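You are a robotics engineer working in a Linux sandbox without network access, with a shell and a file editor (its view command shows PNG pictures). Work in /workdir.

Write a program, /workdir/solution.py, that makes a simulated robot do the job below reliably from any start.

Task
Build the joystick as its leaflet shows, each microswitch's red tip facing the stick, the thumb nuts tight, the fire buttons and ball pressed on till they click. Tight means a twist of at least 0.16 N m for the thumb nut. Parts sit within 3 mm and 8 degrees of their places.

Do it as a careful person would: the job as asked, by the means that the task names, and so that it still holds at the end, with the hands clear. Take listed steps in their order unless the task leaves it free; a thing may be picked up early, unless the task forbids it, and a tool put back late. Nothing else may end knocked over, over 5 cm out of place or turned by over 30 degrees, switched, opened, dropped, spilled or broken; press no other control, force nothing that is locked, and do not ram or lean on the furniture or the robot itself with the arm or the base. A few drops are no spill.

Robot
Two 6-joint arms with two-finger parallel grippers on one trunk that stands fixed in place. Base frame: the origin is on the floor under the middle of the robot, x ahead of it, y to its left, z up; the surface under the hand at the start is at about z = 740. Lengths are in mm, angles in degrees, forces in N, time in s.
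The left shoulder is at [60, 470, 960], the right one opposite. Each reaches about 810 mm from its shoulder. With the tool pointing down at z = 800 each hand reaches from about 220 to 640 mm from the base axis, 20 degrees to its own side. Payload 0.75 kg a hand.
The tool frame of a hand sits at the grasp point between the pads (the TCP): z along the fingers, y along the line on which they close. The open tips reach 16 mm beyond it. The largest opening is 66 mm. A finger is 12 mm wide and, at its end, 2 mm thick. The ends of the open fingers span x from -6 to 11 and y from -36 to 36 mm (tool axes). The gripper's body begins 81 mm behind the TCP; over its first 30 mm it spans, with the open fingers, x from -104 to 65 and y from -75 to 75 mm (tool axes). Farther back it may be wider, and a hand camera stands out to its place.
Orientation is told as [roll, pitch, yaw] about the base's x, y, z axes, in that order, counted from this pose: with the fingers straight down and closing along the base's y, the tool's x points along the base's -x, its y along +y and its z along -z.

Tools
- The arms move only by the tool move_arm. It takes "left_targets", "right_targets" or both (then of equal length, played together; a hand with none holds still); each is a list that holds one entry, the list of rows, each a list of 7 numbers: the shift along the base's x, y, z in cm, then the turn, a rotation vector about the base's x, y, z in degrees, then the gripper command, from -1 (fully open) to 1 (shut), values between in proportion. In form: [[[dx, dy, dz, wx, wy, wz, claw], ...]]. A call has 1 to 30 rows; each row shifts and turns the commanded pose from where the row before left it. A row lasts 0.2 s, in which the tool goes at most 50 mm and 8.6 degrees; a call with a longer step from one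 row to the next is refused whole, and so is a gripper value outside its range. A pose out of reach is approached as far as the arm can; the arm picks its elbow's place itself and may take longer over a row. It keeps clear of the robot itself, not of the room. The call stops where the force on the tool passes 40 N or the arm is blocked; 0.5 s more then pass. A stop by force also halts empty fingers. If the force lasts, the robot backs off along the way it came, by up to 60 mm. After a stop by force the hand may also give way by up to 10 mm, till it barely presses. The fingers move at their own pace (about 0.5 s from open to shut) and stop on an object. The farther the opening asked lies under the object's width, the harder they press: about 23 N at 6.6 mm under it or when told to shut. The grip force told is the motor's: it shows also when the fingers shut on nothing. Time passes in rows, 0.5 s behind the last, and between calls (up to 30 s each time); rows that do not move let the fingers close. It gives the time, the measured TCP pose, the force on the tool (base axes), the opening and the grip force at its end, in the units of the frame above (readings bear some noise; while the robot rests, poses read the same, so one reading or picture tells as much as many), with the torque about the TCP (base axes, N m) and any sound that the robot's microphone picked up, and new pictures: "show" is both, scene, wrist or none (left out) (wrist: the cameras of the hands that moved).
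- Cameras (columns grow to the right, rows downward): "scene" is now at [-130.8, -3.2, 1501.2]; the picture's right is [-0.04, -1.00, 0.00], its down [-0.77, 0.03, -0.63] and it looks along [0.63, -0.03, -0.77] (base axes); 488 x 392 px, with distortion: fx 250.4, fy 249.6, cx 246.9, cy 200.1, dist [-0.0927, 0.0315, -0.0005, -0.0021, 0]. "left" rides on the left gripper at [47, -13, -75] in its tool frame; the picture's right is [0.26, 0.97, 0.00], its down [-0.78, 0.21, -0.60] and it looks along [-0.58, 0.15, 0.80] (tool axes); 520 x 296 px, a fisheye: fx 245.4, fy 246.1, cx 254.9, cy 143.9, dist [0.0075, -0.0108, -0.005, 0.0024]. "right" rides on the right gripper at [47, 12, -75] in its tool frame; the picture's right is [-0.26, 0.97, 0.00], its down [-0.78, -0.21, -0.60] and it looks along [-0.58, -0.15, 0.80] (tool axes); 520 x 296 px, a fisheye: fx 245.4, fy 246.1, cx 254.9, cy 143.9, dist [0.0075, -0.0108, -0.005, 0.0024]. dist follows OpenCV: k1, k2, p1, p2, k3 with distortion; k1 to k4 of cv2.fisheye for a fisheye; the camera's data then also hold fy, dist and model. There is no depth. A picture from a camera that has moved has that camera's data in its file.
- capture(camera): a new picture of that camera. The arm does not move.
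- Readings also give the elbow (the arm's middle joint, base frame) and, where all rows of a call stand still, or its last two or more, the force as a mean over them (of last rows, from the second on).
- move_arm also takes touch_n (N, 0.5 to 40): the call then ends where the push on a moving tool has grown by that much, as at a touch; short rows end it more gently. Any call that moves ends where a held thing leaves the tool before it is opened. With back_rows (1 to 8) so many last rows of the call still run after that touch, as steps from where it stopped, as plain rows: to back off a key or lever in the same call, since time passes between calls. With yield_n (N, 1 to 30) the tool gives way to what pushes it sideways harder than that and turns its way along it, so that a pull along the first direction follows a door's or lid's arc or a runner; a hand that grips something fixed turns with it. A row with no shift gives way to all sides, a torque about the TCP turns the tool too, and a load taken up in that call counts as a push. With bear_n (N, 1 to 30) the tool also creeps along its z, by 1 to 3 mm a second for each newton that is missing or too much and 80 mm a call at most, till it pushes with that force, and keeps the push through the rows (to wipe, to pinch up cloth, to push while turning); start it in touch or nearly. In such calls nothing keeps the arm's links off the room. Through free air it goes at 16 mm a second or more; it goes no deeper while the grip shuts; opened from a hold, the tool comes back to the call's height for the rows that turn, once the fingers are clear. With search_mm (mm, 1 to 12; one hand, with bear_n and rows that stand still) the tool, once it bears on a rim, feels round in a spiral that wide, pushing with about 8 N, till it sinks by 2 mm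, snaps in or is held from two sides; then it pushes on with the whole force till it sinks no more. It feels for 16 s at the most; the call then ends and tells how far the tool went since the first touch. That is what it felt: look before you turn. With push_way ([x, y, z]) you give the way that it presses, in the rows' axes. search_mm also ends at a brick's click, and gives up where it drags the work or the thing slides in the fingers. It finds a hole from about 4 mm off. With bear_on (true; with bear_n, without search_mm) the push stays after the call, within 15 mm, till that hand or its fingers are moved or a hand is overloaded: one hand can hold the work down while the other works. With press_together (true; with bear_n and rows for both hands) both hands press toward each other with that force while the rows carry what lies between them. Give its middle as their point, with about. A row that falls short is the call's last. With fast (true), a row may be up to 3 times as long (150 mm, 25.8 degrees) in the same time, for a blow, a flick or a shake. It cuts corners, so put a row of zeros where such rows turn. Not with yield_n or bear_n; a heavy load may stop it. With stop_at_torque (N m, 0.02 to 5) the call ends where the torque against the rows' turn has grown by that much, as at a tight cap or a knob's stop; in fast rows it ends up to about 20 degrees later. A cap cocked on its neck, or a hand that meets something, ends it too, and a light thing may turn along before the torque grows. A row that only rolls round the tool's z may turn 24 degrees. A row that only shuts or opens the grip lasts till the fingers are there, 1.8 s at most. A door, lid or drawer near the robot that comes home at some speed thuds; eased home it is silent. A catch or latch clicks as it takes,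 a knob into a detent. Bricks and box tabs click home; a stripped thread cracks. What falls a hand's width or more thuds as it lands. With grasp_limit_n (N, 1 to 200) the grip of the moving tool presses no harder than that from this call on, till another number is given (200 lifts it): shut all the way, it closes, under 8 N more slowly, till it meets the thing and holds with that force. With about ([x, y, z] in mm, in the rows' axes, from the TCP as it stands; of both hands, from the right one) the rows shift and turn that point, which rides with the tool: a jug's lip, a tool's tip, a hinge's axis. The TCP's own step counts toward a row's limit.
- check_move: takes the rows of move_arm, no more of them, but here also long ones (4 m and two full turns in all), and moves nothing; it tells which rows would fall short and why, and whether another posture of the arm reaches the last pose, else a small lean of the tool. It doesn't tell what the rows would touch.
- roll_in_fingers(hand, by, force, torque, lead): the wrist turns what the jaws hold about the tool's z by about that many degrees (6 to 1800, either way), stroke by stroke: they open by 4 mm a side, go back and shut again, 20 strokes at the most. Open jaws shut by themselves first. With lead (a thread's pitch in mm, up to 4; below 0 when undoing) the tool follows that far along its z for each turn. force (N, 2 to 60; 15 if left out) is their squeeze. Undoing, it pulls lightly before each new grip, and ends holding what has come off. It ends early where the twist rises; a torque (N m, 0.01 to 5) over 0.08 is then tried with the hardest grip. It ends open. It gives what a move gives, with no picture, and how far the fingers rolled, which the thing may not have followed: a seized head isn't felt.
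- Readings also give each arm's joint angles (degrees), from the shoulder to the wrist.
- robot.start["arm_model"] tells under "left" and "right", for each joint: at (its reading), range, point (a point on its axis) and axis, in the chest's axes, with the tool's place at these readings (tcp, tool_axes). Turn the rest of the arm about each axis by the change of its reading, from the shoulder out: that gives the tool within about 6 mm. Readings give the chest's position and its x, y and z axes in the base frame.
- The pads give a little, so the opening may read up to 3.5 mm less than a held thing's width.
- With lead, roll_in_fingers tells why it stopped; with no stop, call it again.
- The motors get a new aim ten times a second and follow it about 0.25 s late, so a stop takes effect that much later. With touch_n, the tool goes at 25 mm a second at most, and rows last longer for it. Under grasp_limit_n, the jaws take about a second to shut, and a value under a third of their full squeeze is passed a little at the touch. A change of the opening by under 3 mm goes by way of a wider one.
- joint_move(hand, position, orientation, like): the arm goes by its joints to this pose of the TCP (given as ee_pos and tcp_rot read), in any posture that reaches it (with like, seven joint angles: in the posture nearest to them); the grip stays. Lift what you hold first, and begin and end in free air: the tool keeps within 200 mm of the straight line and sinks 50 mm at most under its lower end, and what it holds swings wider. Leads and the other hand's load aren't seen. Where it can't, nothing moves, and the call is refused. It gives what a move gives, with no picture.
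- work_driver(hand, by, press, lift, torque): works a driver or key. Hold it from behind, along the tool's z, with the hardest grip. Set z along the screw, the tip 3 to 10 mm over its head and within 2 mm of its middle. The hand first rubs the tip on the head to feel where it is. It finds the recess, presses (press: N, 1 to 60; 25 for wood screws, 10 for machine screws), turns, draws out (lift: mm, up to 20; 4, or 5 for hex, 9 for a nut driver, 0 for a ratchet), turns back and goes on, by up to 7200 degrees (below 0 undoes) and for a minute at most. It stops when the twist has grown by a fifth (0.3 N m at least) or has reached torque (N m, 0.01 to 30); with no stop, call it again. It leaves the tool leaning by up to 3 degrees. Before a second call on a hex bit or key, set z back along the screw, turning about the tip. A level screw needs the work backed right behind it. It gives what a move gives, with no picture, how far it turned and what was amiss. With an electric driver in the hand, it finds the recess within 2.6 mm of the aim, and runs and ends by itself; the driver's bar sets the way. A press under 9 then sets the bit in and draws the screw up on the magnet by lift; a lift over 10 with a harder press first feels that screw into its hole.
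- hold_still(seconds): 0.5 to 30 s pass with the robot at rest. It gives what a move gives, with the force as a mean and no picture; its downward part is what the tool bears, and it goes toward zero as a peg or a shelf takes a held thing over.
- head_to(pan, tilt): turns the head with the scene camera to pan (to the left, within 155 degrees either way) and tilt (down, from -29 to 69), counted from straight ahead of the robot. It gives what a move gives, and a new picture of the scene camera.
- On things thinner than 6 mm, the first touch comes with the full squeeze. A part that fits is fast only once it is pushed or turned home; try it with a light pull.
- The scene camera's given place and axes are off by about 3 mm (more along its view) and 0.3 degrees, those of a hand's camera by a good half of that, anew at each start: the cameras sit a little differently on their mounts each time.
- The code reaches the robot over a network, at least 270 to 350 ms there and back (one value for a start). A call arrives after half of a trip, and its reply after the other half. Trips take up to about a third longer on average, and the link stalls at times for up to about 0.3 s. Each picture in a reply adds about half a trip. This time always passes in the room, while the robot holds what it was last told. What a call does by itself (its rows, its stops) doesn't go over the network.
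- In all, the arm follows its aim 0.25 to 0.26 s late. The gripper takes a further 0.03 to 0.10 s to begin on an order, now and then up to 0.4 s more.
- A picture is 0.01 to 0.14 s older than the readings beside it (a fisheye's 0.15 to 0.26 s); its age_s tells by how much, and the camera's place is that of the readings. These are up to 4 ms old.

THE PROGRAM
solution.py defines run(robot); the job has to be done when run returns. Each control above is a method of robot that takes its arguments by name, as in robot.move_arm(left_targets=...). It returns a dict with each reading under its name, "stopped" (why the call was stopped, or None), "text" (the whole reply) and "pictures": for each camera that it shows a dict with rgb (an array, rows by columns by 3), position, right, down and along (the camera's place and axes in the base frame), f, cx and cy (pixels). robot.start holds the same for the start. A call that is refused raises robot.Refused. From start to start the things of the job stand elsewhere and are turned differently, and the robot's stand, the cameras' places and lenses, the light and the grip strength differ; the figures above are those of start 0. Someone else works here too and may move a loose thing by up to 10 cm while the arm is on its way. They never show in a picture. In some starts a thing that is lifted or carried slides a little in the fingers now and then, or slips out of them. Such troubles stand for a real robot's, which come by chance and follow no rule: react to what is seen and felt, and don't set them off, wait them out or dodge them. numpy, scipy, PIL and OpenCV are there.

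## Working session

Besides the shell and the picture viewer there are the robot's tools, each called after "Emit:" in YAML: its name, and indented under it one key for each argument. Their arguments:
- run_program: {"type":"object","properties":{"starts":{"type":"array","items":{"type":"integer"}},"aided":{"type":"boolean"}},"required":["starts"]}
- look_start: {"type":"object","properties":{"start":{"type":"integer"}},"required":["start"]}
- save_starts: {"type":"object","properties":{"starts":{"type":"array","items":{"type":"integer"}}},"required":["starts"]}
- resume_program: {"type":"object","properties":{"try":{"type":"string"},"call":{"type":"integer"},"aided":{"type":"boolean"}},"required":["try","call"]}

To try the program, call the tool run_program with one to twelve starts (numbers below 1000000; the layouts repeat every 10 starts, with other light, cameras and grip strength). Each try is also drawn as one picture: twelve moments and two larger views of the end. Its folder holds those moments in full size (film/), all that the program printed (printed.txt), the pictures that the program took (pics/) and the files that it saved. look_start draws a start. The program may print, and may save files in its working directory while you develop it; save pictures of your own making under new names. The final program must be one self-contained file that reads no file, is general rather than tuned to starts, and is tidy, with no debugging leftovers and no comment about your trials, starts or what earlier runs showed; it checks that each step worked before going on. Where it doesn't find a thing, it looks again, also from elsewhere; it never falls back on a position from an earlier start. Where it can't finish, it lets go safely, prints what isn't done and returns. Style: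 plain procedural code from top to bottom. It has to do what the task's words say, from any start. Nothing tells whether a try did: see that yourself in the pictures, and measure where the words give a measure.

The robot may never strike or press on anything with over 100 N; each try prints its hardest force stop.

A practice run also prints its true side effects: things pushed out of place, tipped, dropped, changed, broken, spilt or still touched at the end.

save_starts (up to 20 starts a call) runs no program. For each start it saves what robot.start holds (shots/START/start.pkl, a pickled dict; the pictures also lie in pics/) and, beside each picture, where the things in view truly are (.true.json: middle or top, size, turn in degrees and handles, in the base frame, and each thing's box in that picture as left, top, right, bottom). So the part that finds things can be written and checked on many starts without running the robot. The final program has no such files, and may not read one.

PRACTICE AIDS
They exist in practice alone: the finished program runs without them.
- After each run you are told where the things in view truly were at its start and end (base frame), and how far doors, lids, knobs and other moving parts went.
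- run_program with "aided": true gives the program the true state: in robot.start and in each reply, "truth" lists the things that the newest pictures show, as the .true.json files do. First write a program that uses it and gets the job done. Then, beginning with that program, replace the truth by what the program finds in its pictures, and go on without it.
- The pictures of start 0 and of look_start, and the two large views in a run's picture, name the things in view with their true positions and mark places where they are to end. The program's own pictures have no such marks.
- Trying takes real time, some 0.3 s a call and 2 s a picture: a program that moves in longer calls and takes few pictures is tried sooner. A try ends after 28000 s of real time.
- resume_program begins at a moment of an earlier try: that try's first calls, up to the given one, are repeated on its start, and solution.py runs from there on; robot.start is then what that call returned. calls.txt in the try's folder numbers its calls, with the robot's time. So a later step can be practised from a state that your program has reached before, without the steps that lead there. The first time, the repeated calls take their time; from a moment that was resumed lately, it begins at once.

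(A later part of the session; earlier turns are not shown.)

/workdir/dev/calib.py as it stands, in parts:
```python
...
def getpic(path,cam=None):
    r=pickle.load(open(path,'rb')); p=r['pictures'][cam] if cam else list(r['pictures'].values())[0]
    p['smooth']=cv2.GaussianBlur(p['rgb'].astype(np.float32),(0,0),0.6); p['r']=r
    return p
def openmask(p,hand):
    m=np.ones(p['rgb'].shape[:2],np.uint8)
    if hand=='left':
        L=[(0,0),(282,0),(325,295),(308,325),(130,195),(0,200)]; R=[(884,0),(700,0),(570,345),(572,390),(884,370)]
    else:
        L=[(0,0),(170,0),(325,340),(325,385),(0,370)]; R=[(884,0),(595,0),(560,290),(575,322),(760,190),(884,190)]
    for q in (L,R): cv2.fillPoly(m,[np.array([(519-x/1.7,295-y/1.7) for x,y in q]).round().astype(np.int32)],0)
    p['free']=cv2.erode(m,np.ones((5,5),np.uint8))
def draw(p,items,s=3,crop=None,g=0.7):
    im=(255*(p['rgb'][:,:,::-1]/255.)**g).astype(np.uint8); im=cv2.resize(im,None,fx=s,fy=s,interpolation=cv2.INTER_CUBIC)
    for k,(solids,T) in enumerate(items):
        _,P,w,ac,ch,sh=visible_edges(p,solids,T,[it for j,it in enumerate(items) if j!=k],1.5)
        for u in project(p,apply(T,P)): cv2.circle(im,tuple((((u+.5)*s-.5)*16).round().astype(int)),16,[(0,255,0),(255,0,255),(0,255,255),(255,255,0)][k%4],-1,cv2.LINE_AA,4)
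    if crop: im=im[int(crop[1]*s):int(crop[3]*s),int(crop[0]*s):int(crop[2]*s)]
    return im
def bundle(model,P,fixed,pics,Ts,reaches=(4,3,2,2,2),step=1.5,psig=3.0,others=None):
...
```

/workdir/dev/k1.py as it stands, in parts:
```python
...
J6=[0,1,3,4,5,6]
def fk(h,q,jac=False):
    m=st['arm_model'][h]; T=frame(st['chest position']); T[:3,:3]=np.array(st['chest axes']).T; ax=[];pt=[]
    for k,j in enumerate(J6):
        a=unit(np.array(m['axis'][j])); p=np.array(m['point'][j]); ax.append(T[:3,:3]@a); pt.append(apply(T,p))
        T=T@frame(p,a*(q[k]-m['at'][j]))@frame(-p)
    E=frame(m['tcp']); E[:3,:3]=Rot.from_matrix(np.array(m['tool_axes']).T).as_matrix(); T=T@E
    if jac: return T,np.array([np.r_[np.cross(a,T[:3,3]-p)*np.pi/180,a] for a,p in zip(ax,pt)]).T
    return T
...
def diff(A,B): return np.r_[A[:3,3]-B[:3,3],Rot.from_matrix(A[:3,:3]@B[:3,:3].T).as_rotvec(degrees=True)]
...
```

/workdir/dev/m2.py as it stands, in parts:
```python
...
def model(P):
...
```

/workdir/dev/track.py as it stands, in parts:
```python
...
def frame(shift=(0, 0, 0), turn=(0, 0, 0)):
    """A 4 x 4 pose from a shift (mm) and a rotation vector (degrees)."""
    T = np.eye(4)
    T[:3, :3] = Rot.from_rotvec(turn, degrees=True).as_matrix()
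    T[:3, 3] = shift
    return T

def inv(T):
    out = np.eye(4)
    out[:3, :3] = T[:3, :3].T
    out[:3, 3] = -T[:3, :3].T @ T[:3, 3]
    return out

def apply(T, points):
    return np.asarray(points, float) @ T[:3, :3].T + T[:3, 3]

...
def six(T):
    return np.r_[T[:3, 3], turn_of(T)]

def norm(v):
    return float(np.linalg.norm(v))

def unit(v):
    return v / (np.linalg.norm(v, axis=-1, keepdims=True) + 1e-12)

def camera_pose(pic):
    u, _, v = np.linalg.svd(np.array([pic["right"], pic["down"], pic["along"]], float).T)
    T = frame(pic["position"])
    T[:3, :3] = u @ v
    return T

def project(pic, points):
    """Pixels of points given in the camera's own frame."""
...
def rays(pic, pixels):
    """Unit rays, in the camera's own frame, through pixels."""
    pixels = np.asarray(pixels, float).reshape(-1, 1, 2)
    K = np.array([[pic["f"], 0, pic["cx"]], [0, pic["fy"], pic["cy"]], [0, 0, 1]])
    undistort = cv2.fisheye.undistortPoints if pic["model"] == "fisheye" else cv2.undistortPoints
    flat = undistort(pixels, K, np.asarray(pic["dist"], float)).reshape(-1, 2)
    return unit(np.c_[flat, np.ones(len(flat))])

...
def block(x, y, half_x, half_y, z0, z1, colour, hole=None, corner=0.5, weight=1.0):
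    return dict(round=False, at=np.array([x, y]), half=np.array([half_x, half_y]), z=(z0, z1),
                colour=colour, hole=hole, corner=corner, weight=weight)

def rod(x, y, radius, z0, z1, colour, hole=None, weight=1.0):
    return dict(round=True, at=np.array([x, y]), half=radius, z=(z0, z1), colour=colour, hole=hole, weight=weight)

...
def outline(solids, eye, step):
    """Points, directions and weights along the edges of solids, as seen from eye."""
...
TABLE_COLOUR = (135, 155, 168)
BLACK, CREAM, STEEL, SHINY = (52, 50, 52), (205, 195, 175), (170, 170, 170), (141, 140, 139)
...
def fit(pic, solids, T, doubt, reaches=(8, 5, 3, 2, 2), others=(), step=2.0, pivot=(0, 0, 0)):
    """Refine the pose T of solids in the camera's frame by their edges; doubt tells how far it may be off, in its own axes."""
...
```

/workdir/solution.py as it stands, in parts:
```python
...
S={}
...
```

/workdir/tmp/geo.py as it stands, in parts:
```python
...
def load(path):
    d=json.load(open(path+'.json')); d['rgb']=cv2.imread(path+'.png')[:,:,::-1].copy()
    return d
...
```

```bash
cd /workdir/dev; cat > k3.py <<'E'
from calib import *
from k1 import fk,J6,read,diff
np.set_printoptions(suppress=True,linewidth=200,precision=1)
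D=pickle.load(open('../tmp/cal.pkl','rb'))
for s in (3,13):
  for h in ('left','right'):
    d=[x for x in D if x[0]==s and x[1]==h and x[2]=='cal']
    def res(v):
        return np.concatenate([diff(frame(v[6:9],[0,0,v[9]])@x[4]@inv(fk(h,x[3]))@fk(h,x[3]+v[:6])@frame(v[10:13]) if 0 else frame(v[6:9])@fk(h,x[3]+v[:6])@inv(fk(h,x[3]))@x[4]@frame(v[10:13]),x[5])*[1,1,1,3,3,3] for x in d]+[v[:6]*.1,v[6:]*1])
    r=least_squares(res,np.zeros(13),loss='soft_l1'); print(s,h,r.x)
    if s==3:
        for x,e in zip(d,r.fun[:-13].reshape(-1,6)): print('  ',e/[1,1,1,3,3,3],x[6].round(1),x[4][:3,3])
E
python3 k3.py | tr -s ' '; python3 - <<'E'
from calib import *
import m2
P,_=pickle.load(open('../tmp/caseP.pkl','rb')); M=m2.model(P)
W=frame([364,-24,740],[0,0,123]); D=pickle.load(open('../tmp/cal.pkl','rb'))
L=pickle.load(open(f'../runs/005_start3/log.pkl','rb')); ims=[]
for i,k in ((9,8),(10,9),(7,6),(2,1)):
    p=L[i]['r']['pictures']['left']; openmask(p,'left'); x=D[k]
    ims.append(draw(p,[(M,inv(x[5]@inv(x[4])@camera_pose(p))@W)],1.6))
cv2.imwrite('../tmp/a.png',np.vstack([np.hstack(ims[:2]),np.hstack(ims[2:])]))
E
```

```text
3 left [-0.4 -0.8 1.6 2.1 -2.3 -5.6 -0.9 0.9 -0.8 -0. -2.2 -0.1 0.8]
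 [ 0.1 0.8 0.1 -0.3 0.1 -0.5] [0. 0. 0.1 0.1 0. 0. ] [324.3 7.3 821.7]
 [ 0.4 0.2 0.3 -0.1 -0.2 -0.1] [0. 0. 0.1 0.1 0.1 0. ] [324.7 -46.7 820.8]
 [ 0.6 0.3 -3.2 0.6 0.1 0.2] [0. 0. 0.1 0.1 0.1 0. ] [346.4 -60. 822.5]
 [ 0.1 0.1 0.4 -0.2 -0.1 0. ] [0. 0. 0. 0.1 0.1 0. ] [347.4 -17.5 799.3]
 [-0.3 0.3 0.2 -0.1 -0.1 -0.4] [0. 0. 0. 0.1 0.1 0. ] [347.9 -16.6 799.6]
 [ 0.5 -0.7 2.8 -0.3 -0.1 -0.4] [0. 0. 0.1 0.1 0.1 0. ] [349.8 -19.4 811.8]
 [-0.4 -0.8 0.1 -0.2 0.5 0.1] [0.1 0.1 0.1 0.1 0.1 0.1] [381.9 6.1 823. ]
 [-0.3 0.8 -0.4 0.2 -0.4 0.3] [0. 0. 0.1 0.1 0.1 0.1] [365. -18.5 801.3]
 [ 5. -17.3 14.4 6.2 2.3 0.3] [0.5 0.5 5.1 0.4 0.5 0.2] [324. 78.8 899.9]
 [-1.6 -0.8 -4.4 1.1 1.2 -0.1] [0.2 0.1 0.4 0.1 0.2 0.1] [363.5 42. 874.5]
3 right [-0.9 0.5 -1.5 0.6 2.7 -0.1 -0.5 -0.9 0. -0. 2.9 0.3 0. ]
 [ 0.8 0.8 -1.3 -0.2 0.1 0.3] [0. 0.1 0.1 0.1 0.1 0.1] [325.4 -55.4 826.3]
 [-0.4 0.2 -0.9 -0.1 0. -0.2] [0. 0. 0.1 0.1 0. 0. ] [325. -2.1 824.3]
 [-0.1 -0.9 -0.9 0.1 0.1 0. ] [0. 0. 0.1 0.1 0.1 0. ] [364.8 18.8 822.4]
 [ 0.9 -0.6 -0.7 0.1 -0.1 -0.2] [0. 0. 0. 0. 0.1 0. ] [366.9 -5.2 803.1]
 [ 0.9 -1.1 -0.1 0.3 0. -0.1] [0. 0. 0. 0.1 0.1 0. ] [366.5 -7.5 803.2]
 [ 1.3 1.7 9.3 1.5 -0.6 0.5] [0. 0.1 0.1 0. 0.1 0. ] [383.4 -8.1 838.1]
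 [-3.8 2.1 2.4 -0.7 -1.5 0.1] [0. 0. 0.1 0.1 0.1 0. ] [381.5 -2.9 846.4]
 [-2.3 -4.1 -4.3 -0.4 0.3 0. ] [0. 0. 0.1 0. 0.1 0. ] [376.1 -3.7 813.6]
 [-1.8 0.3 2.8 -0.3 0.4 -0. ] [0.7 0.4 1.5 0.6 0.4 0.3] [ 339.6 -101.7 915.9]
 [ 2. 0.9 2.7 1.4 -0.2 -0.3] [0.1 0.2 0.3 0.2 0.2 0.1] [377.7 -68.7 887. ]
13 left [-0.5 -1.2 2.5 2.1 -2.7 -5.7 -0.3 0.6 -0.6 0. -0.8 1.9 0.2]
13 right [-0.7 0.9 -1.2 0.5 2. -0.1 -0.1 -0.1 -0.3 -0. -0.1 0. 1.2]
```

View /workdir/tmp/a.png

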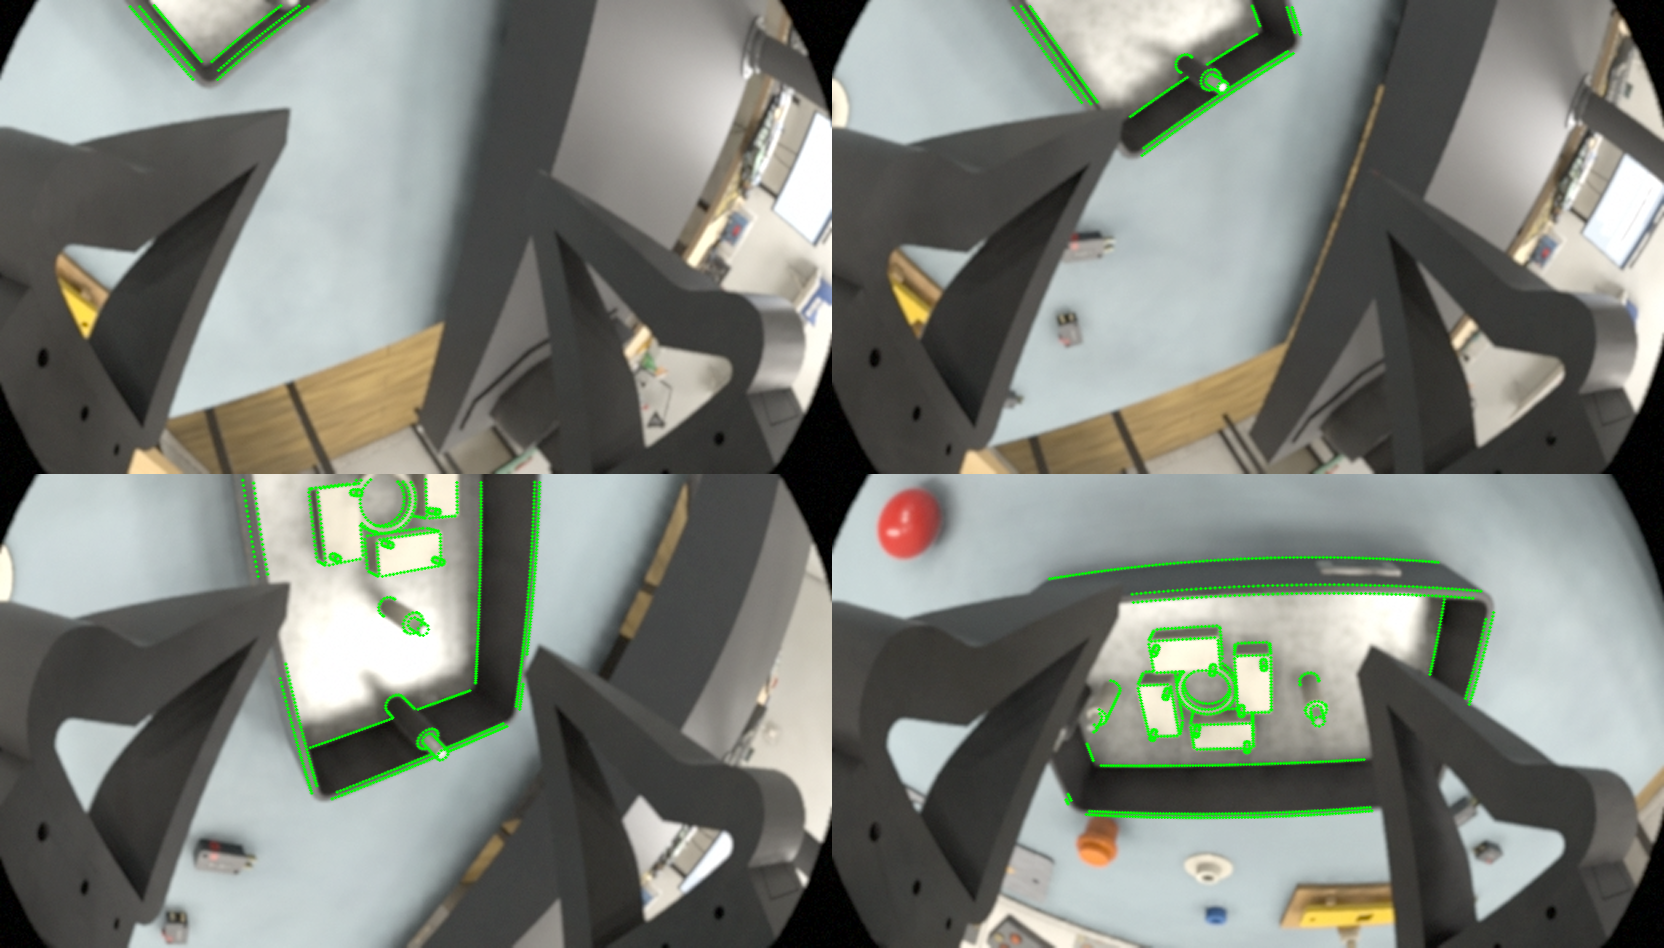

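```bash
cd /workdir
cat > dev/arm0.py <<'E'
import pickle
JOINTS=[0,1,3,4,5,6]; DOWN=np.diag([-1.,1,-1]); S={}
def fk(h,q,jac=False):
    st=S['start']; m=st['arm_model'][h]; T=frame(st['chest position']); T[:3,:3]=np.array(st['chest axes']).T; ax=[];pt=[]
    for k,j in enumerate(JOINTS):
        a=unit(np.array(m['axis'][j])); p=np.array(m['point'][j]); ax.append(T[:3,:3]@a); pt.append(apply(T,p))
        T=T@frame(p,a*(q[k]-m['at'][j]))@frame(-p)
    E=frame(m['tcp']); E[:3,:3]=Rot.from_matrix(np.array(m['tool_axes']).T).as_matrix(); T=T@E
    if jac: return T,np.array([np.r_[np.cross(a,T[:3,3]-p)*np.pi/180,a] for a,p in zip(ax,pt)]).T
    return T
def read(h,r=None):
    r=r or S['r']; T=frame(r[h+'_ee_pos']); T[:3,:3]=Rot.from_euler('xyz',r[h+'_tcp_rot'],degrees=True).as_matrix()@DOWN; return T
def diff(A,B): return np.r_[A[:3,3]-B[:3,3],Rot.from_matrix(A[:3,:3]@B[:3,:3].T).as_rotvec(degrees=True)]
def ik(h,T,q):
    q=np.array(q,float)
    for i in range(40):
        F,J=fk(h,q,True); e=diff(T,F); d=np.linalg.solve(J.T@J+1e-3*np.eye(6),J.T@e); q+=d*min(1,15/(np.abs(d).max()+1e-9))
        if np.abs(e).max()<.002: break
    return q
def qread(h): return ik(h,read(h),np.array(S['r'][h+'_joint angles'])[JOINTS])
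def down(p,e):
    T=frame(p); T[:3,:3]=Rot.from_euler('xyz',e,degrees=True).as_matrix()@DOWN; return T
def begin(robot):
    S.update(robot=robot,start=robot.start,r=robot.start,log=[],Q={},C={},claw={'left':-1,'right':-1})
    for h in ('left','right'): S['Q'][h]=qread(h); S['C'][h]=read(h)
def play(h,qs,tag='',show='none',**kw):
    for k in range(0,len(qs),30):
        rows=[]
        for q in qs[k:k+30]:
            T=fk(h,q); d=diff(T,S['C'][h]); rows.append([*(d[:3]/10),*d[3:],S['claw'][h]]); S['C'][h]=T; S['Q'][h]=np.array(q)
        r=S['r']=S['robot'].move_arm(**{h+'_targets':[rows]},show=show if k+30>=len(qs) else 'none',**kw)
    if r['stopped'] or 'out of reach' in r['text']: print(tag,r['stopped'],[x for x in r['text'].split('\n') if 'reach' in x])
    S['log'].append(dict(tag=tag,h=h,qc=S['Q'][h].copy(),q=qread(h),r=r))
    return r
def toq(h,q,rest=1,**kw):
    q0=S['Q'][h]; n=1
    while True:
        qs=[q0+(q-q0)*i/n for i in range(n+1)]; Ts=[fk(h,x) for x in qs]; d=np.array([diff(a,b) for a,b in zip(Ts[1:],Ts)])
        m=max(np.linalg.norm(d[:,:3],axis=1).max()/40,np.linalg.norm(d[:,3:],axis=1).max()/8.3)
        if m<=1: break
        n=max(n+1,int(n*m))
    return play(h,qs[1:]+[q]*rest,**kw)
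def seed(h,p,yaw):
    s=1 if h=='left' else -1; az=np.degrees(np.arctan2(p[1]-470*s,p[0]-60)); return [-s*az,30,70,0,80,((s*(yaw-az))+180)%360-180]
def goto(h,p,e,**kw): return toq(h,ik(h,down(p,e),seed(h,p,e[2])),**kw)
E
cat > dev/e3.py <<'E'
def run(robot):
    begin(robot); h='left'; rng=np.random.default_rng(0)
    goto('right',[300,-330,1000],[0,0,0])
    goto(h,[400,150,860],[0,0,-40]); q0=S['Q'][h].copy()
    step=np.array([.2,.2,.4,.2,.15,.25])
    for sg in [1]*12+[-1]*24+[1]*24+[-1]*12: play(h,[S['Q'][h]+sg*step],tag='stair')
    for n in (2,4,8):
        for k in range(8):
            sg=1 if k%2 else -1
            play(h,[q0+sg*np.array([2,2,4,2,2,3])*f for f in (.4,.8,1.2,1.2)]+[q0+sg*np.array([2,2,4,2,2,3])*1.2*(1-(i+1)/n) for i in range(n)],tag=f'ramp{n}')
    A=np.array([.8,1,2.5,.8,.7,1.])
    for name,seq in (('dith1',[1.5,-1.3,1.1,-.9,.7,-.5,.3,0]),('dith2',[1.4,1.4,-1.2,-1.2,1,1,-.8,-.8,.6,.6,-.4,-.4,.2,0])):
        for k in range(10):
            q=q0+rng.normal(size=6)*A; play(h,[q,q]+[q+A*f for f in seq],tag=name)
    pickle.dump(S['log'],open('log.pkl','wb'))
E
cat dev/track.py dev/arm0.py dev/e3.py > solution.py
```

```text
(no output)
```

Emit:
run_program:
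  starts: [1]
  aided: true

```text
start 1: the program crashed; ended at 143 s after 99 calls; force stops 0; side effects: none; picture: runs/006_start1/film.png
truly, at the start (base frame, mm): joystick case middle [567.0, -64.0, 765.0], turned -91.0 degrees; centring bush middle [639.0, 96.0, 746.0], turned 145.0 degrees; microswitch middle [463.0, 126.0, 745.0], turned 128.0 degrees; microswitch middle [377.0, 292.0, 745.0], turned 54.0 degrees; microswitch middle [593.0, 326.0, 745.0], turned -151.0 degrees; microswitch middle [492.0, 202.0, 745.0], turned -105.0 degrees; stick shaft middle [683.0, 220.0, 788.0], turned -91.0 degrees; gate plate middle [643.0, 221.0, 761.0], turned -91.0 degrees; joystick cover middle [627.0, -324.0, 747.0], turned 83.0 degrees; dust washer middle [378.0, -208.0, 745.0], turned -57.0 degrees; thumb nut middle [444.0, -160.0, 747.0], turned 15.0 degrees; fire button middle [389.0, 77.0, 754.0], turned 179.0 degrees; thumb nut middle [461.0, -252.0, 747.0], turned -122.0 degrees; fire button middle [461.0, -44.0, 754.0], turned 121.0 degrees; ball top middle [298.0, -218.0, 756.0], turned 115.0 degrees; parts rest middle [661.0, 220.0, 749.0], turned -91.0 degrees
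truly, at the end (base frame, mm): joystick case middle [567.0, -64.0, 765.0], turned -91.0 degrees; centring bush middle [639.0, 96.0, 746.0], turned 145.0 degrees; microswitch middle [463.0, 126.0, 745.0], turned 128.0 degrees; microswitch middle [377.0, 292.0, 745.0], turned 54.0 degrees; microswitch middle [593.0, 326.0, 745.0], turned -151.0 degrees; microswitch middle [492.0, 202.0, 745.0], turned -105.0 degrees; stick shaft middle [683.0, 220.0, 788.0], turned -91.0 degrees; gate plate middle [643.0, 221.0, 761.0], turned -91.0 degrees; joystick cover middle [627.0, -324.0, 747.0], turned 83.0 degrees; dust washer middle [378.0, -208.0, 745.0], turned -57.0 degrees; thumb nut middle [444.0, -160.0, 747.0], turned 15.0 degrees; fire button middle [389.0, 77.0, 754.0], turned 179.0 degrees; thumb nut middle [461.0, -252.0, 747.0], turned -122.0 degrees; fire button middle [461.0, -44.0, 754.0], turned 121.0 degrees; ball top middle [298.0, -218.0, 756.0], turned 115.0 degrees; parts rest middle [661.0, 220.0, 749.0], turned -91.0 degrees
Traceback (most recent call last):
  File "solution.py", line 268, in run
    q=q0+rng.normal(size=6)*A; play(h,[q,q]+[q+A*f for f in seq],tag=name)
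                               ~~~~^^^^^^^^^^^^^^^^^^^^^^^^^^^^^^^^^^^^^^^
  File "solution.py", line 240, in play
    r=S['r']=S['robot'].move_arm(**{h+'_targets':[rows]},show=show if k+30>=len(qs) else 'none',**kw)
             ~~~~~~~~~~~~~~~~~~~^^^^^^^^^^^^^^^^^^^^^^^^^^^^^^^^^^^^^^^^^^^^^^^^^^^^^^^^^^^^^^^^^^^^^
Refused: row 4 steps farther than a row can; nothing moved
```

```bash
cd /workdir; python3 - <<'E'
import pickle,numpy as np,glob
np.set_printoptions(suppress=True,linewidth=200,precision=2)
L=pickle.load(open(sorted(glob.glob('runs/*start1/log.pkl'))[-1],'rb'))
st=[l for l in L if l['tag']=='stair']
for j in range(6): print(j,' '.join('%d'%round(100*(l['qc'][j]-l['q'][j])) for l in st))
for t in ('ramp2','ramp4','ramp8','dith1','dith2'):
    e=np.array([l['qc']-l['q'] for l in L if l['tag']==t])
    if t[0]=='r': print(t,e[::2].mean(0),e[::2].std(0),e[1::2].mean(0),e[1::2].std(0))
    else: print(t,e.mean(0),e.std(0))
print(L[1]['qc'])
E
```

```text
Traceback (most recent call last):
  File "<stdin>", line 3, in <module>
IndexError: list index out of range
```

```bash
cd /workdir; python3 - <<'E'
s=open('dev/e3.py').read()
s=s.replace("A=np.array([.8,1,2.5,.8,.7,1.])","pickle.dump(S['log'],open('log.pkl','wb')); A=np.array([.6,-.9,2.,-.6,.6,.8])")
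s=s.replace("q=q0+rng.normal(size=6)*A; play(h,[q,q]+","q=q0+rng.normal(size=6)*A*.5; play(h,[(q+S['Q'][h])/2,q]+")
s=s.replace("for n in (2,4,8):","for n in (2,6):")
open('dev/e3.py','w').write(s)
E
cat dev/track.py dev/arm0.py dev/e3.py > solution.py
```

```text
(no output)
```

Emit:
run_program:
  starts: [1]
  aided: true

```text
start 1: the program ran to its end; ended at 188 s after 110 calls; force stops 0; side effects: none; picture: runs/007_start1/film.png
truly, at the start (base frame, mm): joystick case middle [567.0, -64.0, 765.0], turned -91.0 degrees; centring bush middle [639.0, 96.0, 746.0], turned 145.0 degrees; microswitch middle [463.0, 126.0, 745.0], turned 128.0 degrees; microswitch middle [377.0, 292.0, 745.0], turned 54.0 degrees; microswitch middle [593.0, 326.0, 745.0], turned -151.0 degrees; microswitch middle [492.0, 202.0, 745.0], turned -105.0 degrees; stick shaft middle [683.0, 220.0, 788.0], turned -91.0 degrees; gate plate middle [643.0, 221.0, 761.0], turned -91.0 degrees; joystick cover middle [627.0, -324.0, 747.0], turned 83.0 degrees; dust washer middle [378.0, -208.0, 745.0], turned -57.0 degrees; thumb nut middle [444.0, -160.0, 747.0], turned 15.0 degrees; fire button middle [389.0, 77.0, 754.0], turned 179.0 degrees; thumb nut middle [461.0, -252.0, 747.0], turned -122.0 degrees; fire button middle [461.0, -44.0, 754.0], turned 121.0 degrees; ball top middle [298.0, -218.0, 756.0], turned 115.0 degrees; parts rest middle [661.0, 220.0, 749.0], turned -91.0 degrees
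truly, at the end (base frame, mm): joystick case middle [567.0, -64.0, 765.0], turned -91.0 degrees; centring bush middle [639.0, 96.0, 746.0], turned 145.0 degrees; microswitch middle [463.0, 126.0, 745.0], turned 128.0 degrees; microswitch middle [377.0, 292.0, 745.0], turned 54.0 degrees; microswitch middle [593.0, 326.0, 745.0], turned -151.0 degrees; microswitch middle [492.0, 202.0, 745.0], turned -105.0 degrees; stick shaft middle [683.0, 220.0, 788.0], turned -91.0 degrees; gate plate middle [643.0, 221.0, 761.0], turned -91.0 degrees; joystick cover middle [627.0, -324.0, 747.0], turned 83.0 degrees; dust washer middle [378.0, -208.0, 745.0], turned -57.0 degrees; thumb nut middle [444.0, -160.0, 747.0], turned 15.0 degrees; fire button middle [389.0, 77.0, 754.0], turned 179.0 degrees; thumb nut middle [461.0, -252.0, 747.0], turned -122.0 degrees; fire button middle [461.0, -44.0, 754.0], turned 121.0 degrees; ball top middle [298.0, -218.0, 756.0], turned 115.0 degrees; parts rest middle [661.0, 220.0, 749.0], turned -91.0 degrees
```

```bash
cd /workdir; python3 - <<'E'
import pickle,numpy as np,glob
np.set_printoptions(suppress=True,linewidth=200,precision=2)
L=pickle.load(open(sorted(glob.glob('runs/*start1/log.pkl'))[-1],'rb'))
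st=[l for l in L if l['tag']=='stair']
for j in range(6): print(j,' '.join('%d'%round(100*(l['qc'][j]-l['q'][j])) for l in st))
for t in ('ramp2','ramp6','dith1','dith2'):
    e=np.array([l['qc']-l['q'] for l in L if l['tag']==t])
    if t[0]=='r': print(t,e[::2].mean(0),e[::2].std(0),e[1::2].mean(0),e[1::2].std(0))
    else: print(t,e.mean(0),e.std(0))
print(L[1]['qc'])
E
```

```text
0 44 60 70 62 70 54 49 61 67 46 54 38 20 24 26 29 22 21 19 18 16 6 26 17 16 21 18 34 23 34 14 28 33 33 36 23 45 53 44 42 47 47 58 66 52 44 55 54 55 42 52 50 50 52 54 41 54 65 59 53 31 18 14 16 13 8 13 7 24 33 11 22
1 78 78 85 83 91 81 89 80 97 108 120 97 73 54 35 11 -11 -29 -44 -69 -88 -109 -124 -142 -151 -168 -161 -152 -148 -159 -163 -159 -162 -182 -193 -169 -142 -122 -97 -76 -52 -37 -16 6 28 54 69 85 99 89 90 108 89 112 116 114 100 106 108 96 71 55 29 12 -11 -36 -47 -67 -91 -107 -125 -149
2 15 9 -1 7 -19 -2 -6 -22 -42 -36 -49 -12 -60 -95 -80 -100 -103 -80 -89 -109 -101 -77 -89 -69 -71 -52 -80 -96 -88 -65 -87 -96 -96 -68 -58 -89 -50 -9 -39 -22 -14 10 9 3 3 9 -3 -11 -23 11 4 -7 2 -37 -30 -44 -52 -18 -23 -11 -49 -94 -76 -111 -99 -63 -112 -113 -91 -90 -100 -83
3 -92 -87 -94 -70 -80 -68 -67 -63 -73 -46 -59 -54 -76 -93 -84 -84 -97 -94 -95 -111 -98 -78 -99 -91 -85 -101 -106 -112 -118 -128 -81 -102 -112 -137 -116 -105 -86 -88 -71 -71 -82 -68 -81 -95 -75 -75 -80 -85 -78 -74 -74 -81 -57 -70 -78 -61 -54 -62 -48 -53 -64 -87 -87 -87 -87 -83 -95 -73 -97 -96 -68 -93
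4 -33 -11 8 8 24 22 25 7 17 27 35 18 -4 -17 -20 -25 -15 -28 -30 -21 -27 -38 -7 -15 -31 -38 -22 -11 2 -26 -35 -25 -27 -39 -43 -31 8 22 21 27 41 26 12 21 15 8 21 20 43 15 -31 -12 3 17 22 35 13 10 31 38 -5 -9 -29 -4 -9 -38 26 8 -15 -17 -25 -24
5 88 105 132 78 94 86 95 78 113 54 72 67 46 33 57 67 52 55 49 32 51 28 84 68 50 58 83 79 57 108 73 82 67 103 92 70 96 130 88 100 116 73 94 123 124 80 107 133 94 92 76 90 93 74 104 58 82 109 62 63 41 64 46 45 28 47 35 45 48 83 55 63
ramp2 [ 0.49  0.72 -0.25 -0.71  0.46  1.07] [0.14 0.14 0.2  0.05 0.17 0.22] [ 0.19 -1.36 -1.12 -1.01 -0.28  0.51] [0.1  0.19 0.21 0.13 0.18 0.04]
ramp6 [ 0.56  0.73 -0.18 -0.71  0.37  1.13] [0.09 0.12 0.18 0.09 0.16 0.18] [ 0.24 -1.3  -0.9  -0.98 -0.34  0.7 ] [0.06 0.11 0.13 0.09 0.06 0.17]
dith1 [ 0.36 -0.56 -0.28 -0.82 -0.32  0.81] [0.11 0.24 0.17 0.07 0.1  0.13]
dith2 [ 0.36 -0.34 -0.03 -0.85 -0.18  0.9 ] [0.1  0.18 0.24 0.09 0.18 0.19]
[43.3  29.16 87.22  0.01 63.67  3.22]
```

```bash
cd /workdir
cd dev; python3 - <<'E'
import pickle,cv2,numpy as np
L=pickle.load(open('../runs/005_start3/log.pkl','rb'))
ims=[]
for i in (174,175,176,177,178,356):
    l=L[i]; im=l['r']['pictures'][l['h']]['rgb'][:,:,::-1]; im=(255*(im/255.)**.55).astype(np.uint8)
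    im=cv2.resize(im,None,fx=1.75,fy=1.75,interpolation=cv2.INTER_CUBIC); ims.append(im)
cv2.imwrite('../tmp/a.png',np.vstack([np.hstack(ims[i:i+2]) for i in (0,2,4)]))
E
```

```text
(no output)
```

View /workdir/tmp/a.png

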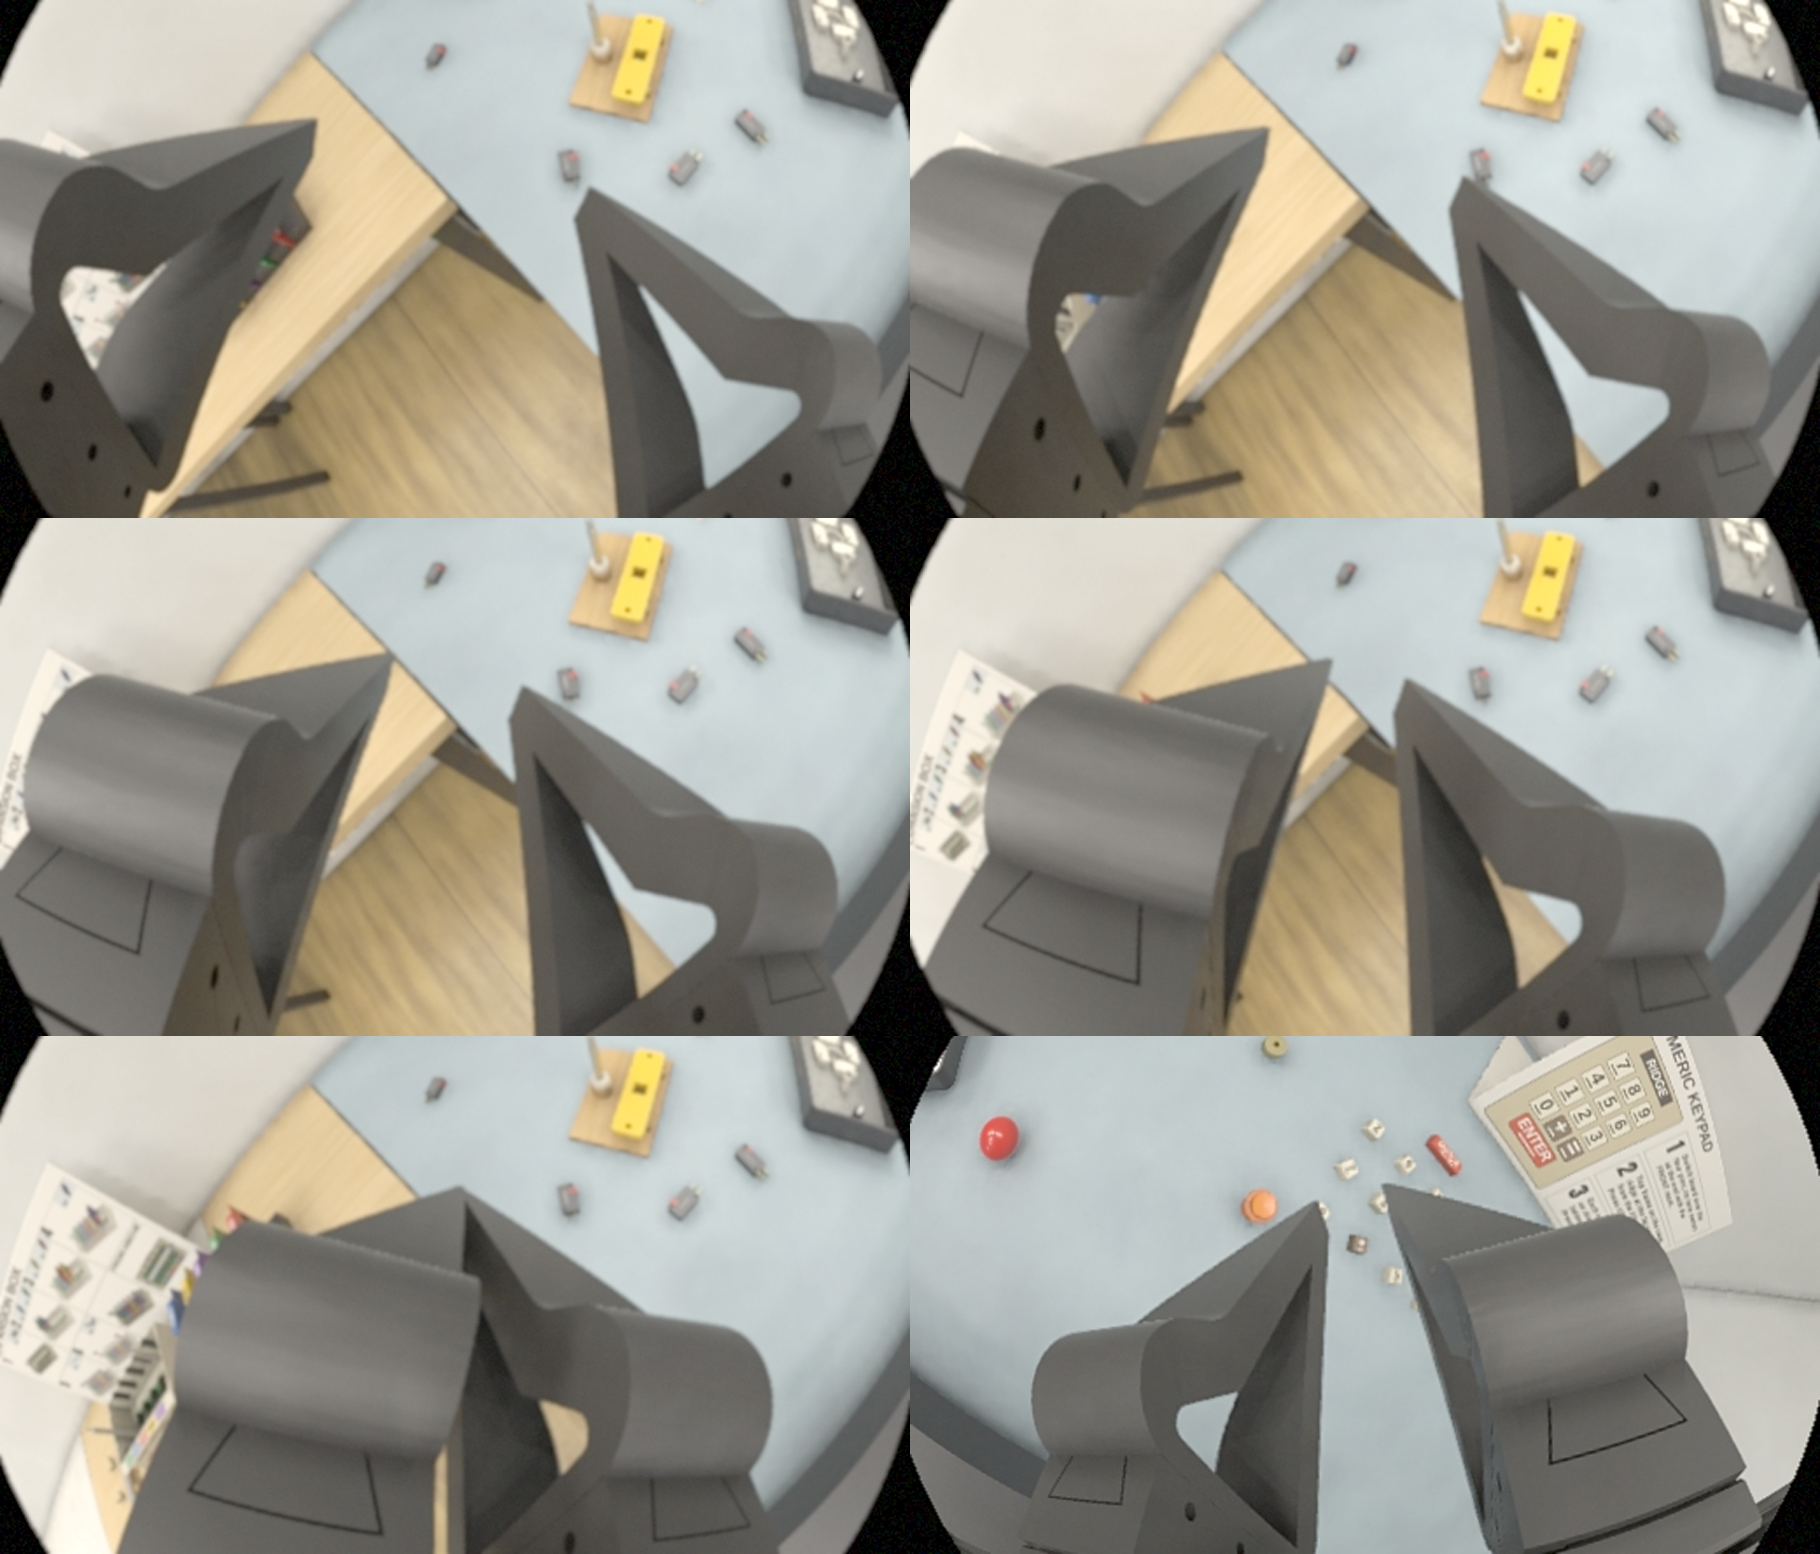

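```bash
cd /workdir/dev; cat > f1.py <<'E'
from calib import *
from k1 import read
np.set_printoptions(suppress=True,linewidth=200,precision=1)
L=pickle.load(open('../runs/005_start3/log.pkl','rb'))
ls=[L[i] for i in (174,175,176,177,178)]
p=ls[0]['r']['pictures']['left']; E=inv(read(ls[0]['r'],'left'))@camera_pose(p); print(six(E),E.round(4))
pr=L[356]['r']['pictures']['right']; print(( inv(read(L[356]['r'],'right'))@camera_pose(pr)).round(4))
ws=[l['r']['left_gripper_width'] for l in ls]
pts={'tipnear':[(-1,0,317,119),(-1,1,358,127),(-1,2,393,135),(-1,3,422,141),(-1,4,461,151),(1,0,591,187),(1,1,556,176),(1,2,524,168),(1,3,498,160)],
'tipfar':[(-1,0,313,156),(-1,1,354,160),(1,0,575,219),(1,1,539,209),(1,2,509,202),(1,3,484,195)],
'holeapex':[(-1,0,280,179),(-1,1,330,187),(-1,2,370,195),(1,0,608,252),(1,1,568,243),(1,2,534,234),(1,3,505,227)],
'holebase':[(-1,0,157,465),(-1,1,218,487),(-1,2,270,502)],
'notch':[(-1,0,158,188),(-1,1,236,207),(-1,2,305,223),(1,0,750,317),(1,1,705,305),(1,2,660,298),(1,3,612,288)],
'knuck':[(-1,0,112,166),(-1,1,187,184),(-1,2,277,201),(-1,3,358,214),(1,0,800,319),(1,1,765,310),(1,2,725,300),(1,3,685,288)],
'knuckout':[(-1,1,50,149),(-1,2,105,156),(-1,3,160,167),(-1,4,255,186),(1,0,848,324),(1,1,820,316),(1,2,800,311),(1,3,775,305),(1,4,720,290)],
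'knuckside':[(-1,2,24,270),(-1,3,76,285),(-1,4,177,320),(1,0,880,380),(1,1,860,375),(1,2,836,370),(1,3,815,367),(1,4,772,365)],
'backedge':[(-1,0,85,156),(-1,1,140,165),(-1,2,190,174),(-1,3,248,182)]}
for k,o in pts.items():
    def res(v): return np.concatenate([project(p,apply(inv(E),[v[0],s*(ws[i]/2+v[1]),v[2]]))-((np.array([u,w])+.5)/1.75-.5) for s,i,u,w in o])
    r=least_squares(res,[5,0,-10]); print(k,r.x,np.abs(r.fun).max().round(1))
for i,u in enumerate((617,573,535,501)):
    d=apply(E,rays(p,[((u+.5)/1.75-.5,295)]))[0]-E[:3,3]; t=(ws[i]/2-E[1,3])/d[1]; print(E[:3,3]+t*d)
E
python3 f1.py
```

```text
[ 46.7 -13.5 -75.5 -31.2 -24.   72.4] [[  0.3  -0.8  -0.6  46.7]
 [  1.    0.2   0.2 -13.5]
 [  0.   -0.6   0.8 -75.5]
 [  0.    0.    0.    1. ]]
[[ -0.3  -0.8  -0.6  47.8]
 [  1.   -0.2  -0.2  12.1]
 [  0.   -0.6   0.8 -74.6]
 [  0.    0.    0.    1. ]]
tipnear [ 9.5  0.8 16.6] 1.6
tipfar [-1.2  1.1 18.8] 2.7
holeapex [ 2.5  2.9 -0.7] 2.2
holebase [-15.    7.5 -56.4] 0.7
notch [ 20.4   6.7 -38.8] 5.1
knuck [ 27.6   7.5 -46.7] 3.5
knuckout [ 27.4  26.  -44.9] 8.5
knuckside [ 25.9  26.  -57.8] 14.6
backedge [ 21.9  21.2 -36.5] 2.6
[-15.3  33.  -54.3]
[-13.3  23.  -54.6]
[-10.7  15.1 -55.3]
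[ -8.    8.6 -56.4]
```

```bash
cd /workdir/dev; cat > m3.py <<'E'
from calib import *
np.set_printoptions(suppress=True,linewidth=200,precision=1)
GREY,RED,DARK,BRASS,BLUE,ORANGE,YELLOW,WOOD,PLATE=(85,82,83),(200,60,55),(15,15,15),(150,140,90),(50,90,160),(225,110,45),(220,180,35),(175,135,80),(125,122,128)
def switch(P):
    g=type('G',(),P); return [block(0,0,g.hx,14,0,g.H,GREY,corner=1.2),rod(-g.ax,-g.ay,g.r,g.H-1,g.H+.02,DARK),rod(g.ax,g.ay,g.r,g.H-1,g.H+.02,DARK),block(g.mx,g.my,g.mh,g.mh,g.H-1,g.H+.02,RED),
      block(-g.hx-g.tl/2,g.ty,g.tl/2,g.tw,g.t0,g.t1,RED),block(g.c1,18,g.cw,4,g.cz-.3,g.cz+.3,BRASS,weight=.3),block(g.c2,18,g.cw,4,g.cz-.3,g.cz+.3,BRASS,weight=.3)]
def bush(P):
    g=type('G',(),P); return [rod(0,0,10,0,g.H,BLUE,hole=g.r)]
def nut(P):
    g=type('G',(),P); return [rod(0,0,12,0,g.H,BRASS,hole=g.r)]
def washer(P):
    g=type('G',(),P); return [rod(0,0,18,0,g.t,CREAM,hole=g.r),rod(0,0,g.R,g.t,g.H,CREAM,hole=g.r)]
def button(P):
    g=type('G',(),P); return [rod(0,0,g.r0,0,g.h0,ORANGE),rod(0,0,14.5,g.h0,g.h1,ORANGE),rod(0,0,g.r2,g.h1,g.H,ORANGE)]
def gate(P):
    g=type('G',(),P); return [block(0,0,54,g.hy,0,g.H,YELLOW,hole=(g.s,g.s),corner=3)]+[rod(k*g.px,0,g.r,g.H-1,g.H+.02,DARK) for k in (-1,1)]
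def shaft(P):
    g=type('G',(),P); return [rod(0,0,g.R,g.c0,g.c1,CREAM),rod(0,0,g.r,g.c1,g.h,(130,125,115)),rod(0,0,g.r2,g.h,80,(130,125,115)),rod(0,0,g.rs,0,g.c0,WOOD)]
def cover(P):
    g=type('G',(),P); return [block(0,0,92,55,0,g.t,PLATE,corner=7),rod(g.sx,0,g.R,g.t,g.H,BLACK,hole=g.r)]+[rod(k*79,0,g.rh,g.t-1,g.t+.02,DARK,weight=.3) for k in (-1,1)]+[s for x,y in ((g.b1x,g.b1y),(g.b2x,g.b2y)) for s in (rod(x,y,g.bo,g.t-1,g.t+.02,BLACK),rod(x,y,g.bi,g.t-1,g.t+.04,TABLE_COLOUR))]
D='/workdir/runs/004_start0/'
jobs=dict(switch=(switch,dict(hx=8,H=10,ax=5,ay=11,r=1.5,mx=-4.5,my=-6,mh=2,tl=2,ty=-6,tw=2,t0=2,t1=7,c1=-3,c2=3,cw=1.4,cz=5),frame([449,321,740],[0,0,-61])@frame([1,-4,0]),['sw0','sw1','sw2','sw3','sw4']),
 bush=(bush,dict(H=12,r=4.5),frame([506,42,740]),['bush1','nut0','nut1','btn0']),
 nut=(nut,dict(H=15,r=3),frame([536,89,740]),['nut0','nut1','btn0','btn1']),
 washer=(washer,dict(t=1.5,r=5,R=9,H=11),frame([436,-190,740]),['wash0','wash1','cover0']),
 button=(button,dict(r0=12,h0=18,h1=22,r2=11,H=29),frame([583,193,740]),['gate1','case0','case4']),
 gate=(gate,dict(hy=15,H=6,s=6.5,px=46,r=2.8),frame([632,294,758],[0,0,-79]),['gate0','gate1']),
 shaft=(shaft,dict(R=9,c0=10,c1=20,r=4,h=70,r2=3,rs=8),frame([671,302,748]),['gate0','gate1']),
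 cover=(cover,dict(t=3,sx=-18,R=18,r=7,H=14,rh=3,b1x=44,b1y=24,b2x=44,b2y=-24,bo=16,bi=12),frame([618,-105,740],[0,0,-92]),['cover0','cover1']))
if __name__=='__main__':
  ims=[]
  for name,(f,P,W,ns) in jobs.items():
    pics=[];Ts=[]
    for n in ns:
        p=getpic(D+n+'.pkl'); h=list(p['r']['pictures'])[0]; openmask(p,h); best=None
        for dx in (-8,0,8):
          for dy in (-8,0,8):
            T,q,_=fit(p,f(P),inv(camera_pose(p))@frame([dx,dy,0])@W,[8,8,5,2,2,4],reaches=(10,6,3,2),step=1.2)
            if best is None or q>best[1]: best=T,q
        pics.append(p);Ts.append(best[0]); print(n,round(best[1],2),end='; ')
    print(name); P,Ts=bundle(f,P,[],pics,Ts,reaches=(4,3,3,2,2,2),step=.8,psig=2)
    for p,T in list(zip(pics,Ts))[:2 if name!='switch' else 3]:
        uv=project(p,apply(T,outline(f(P),inv(T)[:3,3],2)[0])); c=(uv.min(0)+uv.max(0))/2; r=(uv.max(0)-uv.min(0)).max()/2+6
        s=180/r; im=draw(p,[(f(P),T)],s); im=cv2.getRectSubPix(im,(360,360),tuple(c*s)); ims.append(im)
  while len(ims)%5: ims.append(ims[0]*0)
  cv2.imwrite('../tmp/a.png',np.vstack([np.hstack(ims[i:i+5]) for i in range(0,len(ims),5)]))
E
python3 m3.py
```

```text
sw0 0.8; sw1 0.79; sw2 0.88; sw3 0.9; sw4 0.84; switch
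hx=8.01(0.03) H=10.15(0.11) ax=5.04(0.06) ay=11.03(0.06) r=1.41(0.03) mx=-5.18(0.07) my=-5.98(0.07) mh=1.78(0.04) tl=2.01(0.11) ty=-6.02(0.10) tw=2.20(0.08) t0=3.02(0.24) t1=6.85(0.26) c1=-3.42(0.14) c2=3.70(0.16) cw=0.73(0.13) cz=5.04(0.30) med 0.148
bush1 0.94; nut0 0.85; nut1 0.9; btn0 0.07; bush
H=10.97(0.14) r=4.78(0.03) med 0.14
nut0 0.87; nut1 0.78; btn0 0.81; btn1 0.75; nut
H=11.19(0.18) r=3.09(0.03) med 0.156
wash0 0.88; wash1 0.91; cover0 0.96; washer
t=2.07(0.08) r=4.89(0.04) R=8.64(0.04) H=11.08(0.09) med 0.109
gate1 0.96; case0 0.91; case4 0.9; button
r0=11.53(0.13) h0=17.51(0.33) h1=21.90(0.29) r2=10.61(0.10) H=29.24(0.32) med 0.158
gate0 0.81; gate1 0.74; gate
hy=15.48(0.17) H=5.86(0.09) s=6.79(0.07) px=45.70(0.12) r=2.76(0.08) med 0.132
gate0 0.76; gate1 0.67; shaft
R=9.66(0.10) c0=11.06(0.17) c1=18.01(0.15) r=4.60(0.05) h=67.64(0.22) r2=3.56(0.07) rs=13.68(0.24) med 0.225
cover0 0.54; cover1 0.61; cover
t=3.68(0.04) sx=-17.88(0.11) R=21.56(0.03) r=8.59(0.07) H=13.10(0.06) rh=3.29(0.27) b1x=44.00(0.09) b1y=26.83(0.08) b2x=44.00(0.12) b2y=-27.01(0.06) bo=17.01(0.03) bi=12.21(0.05) med 0.116
```

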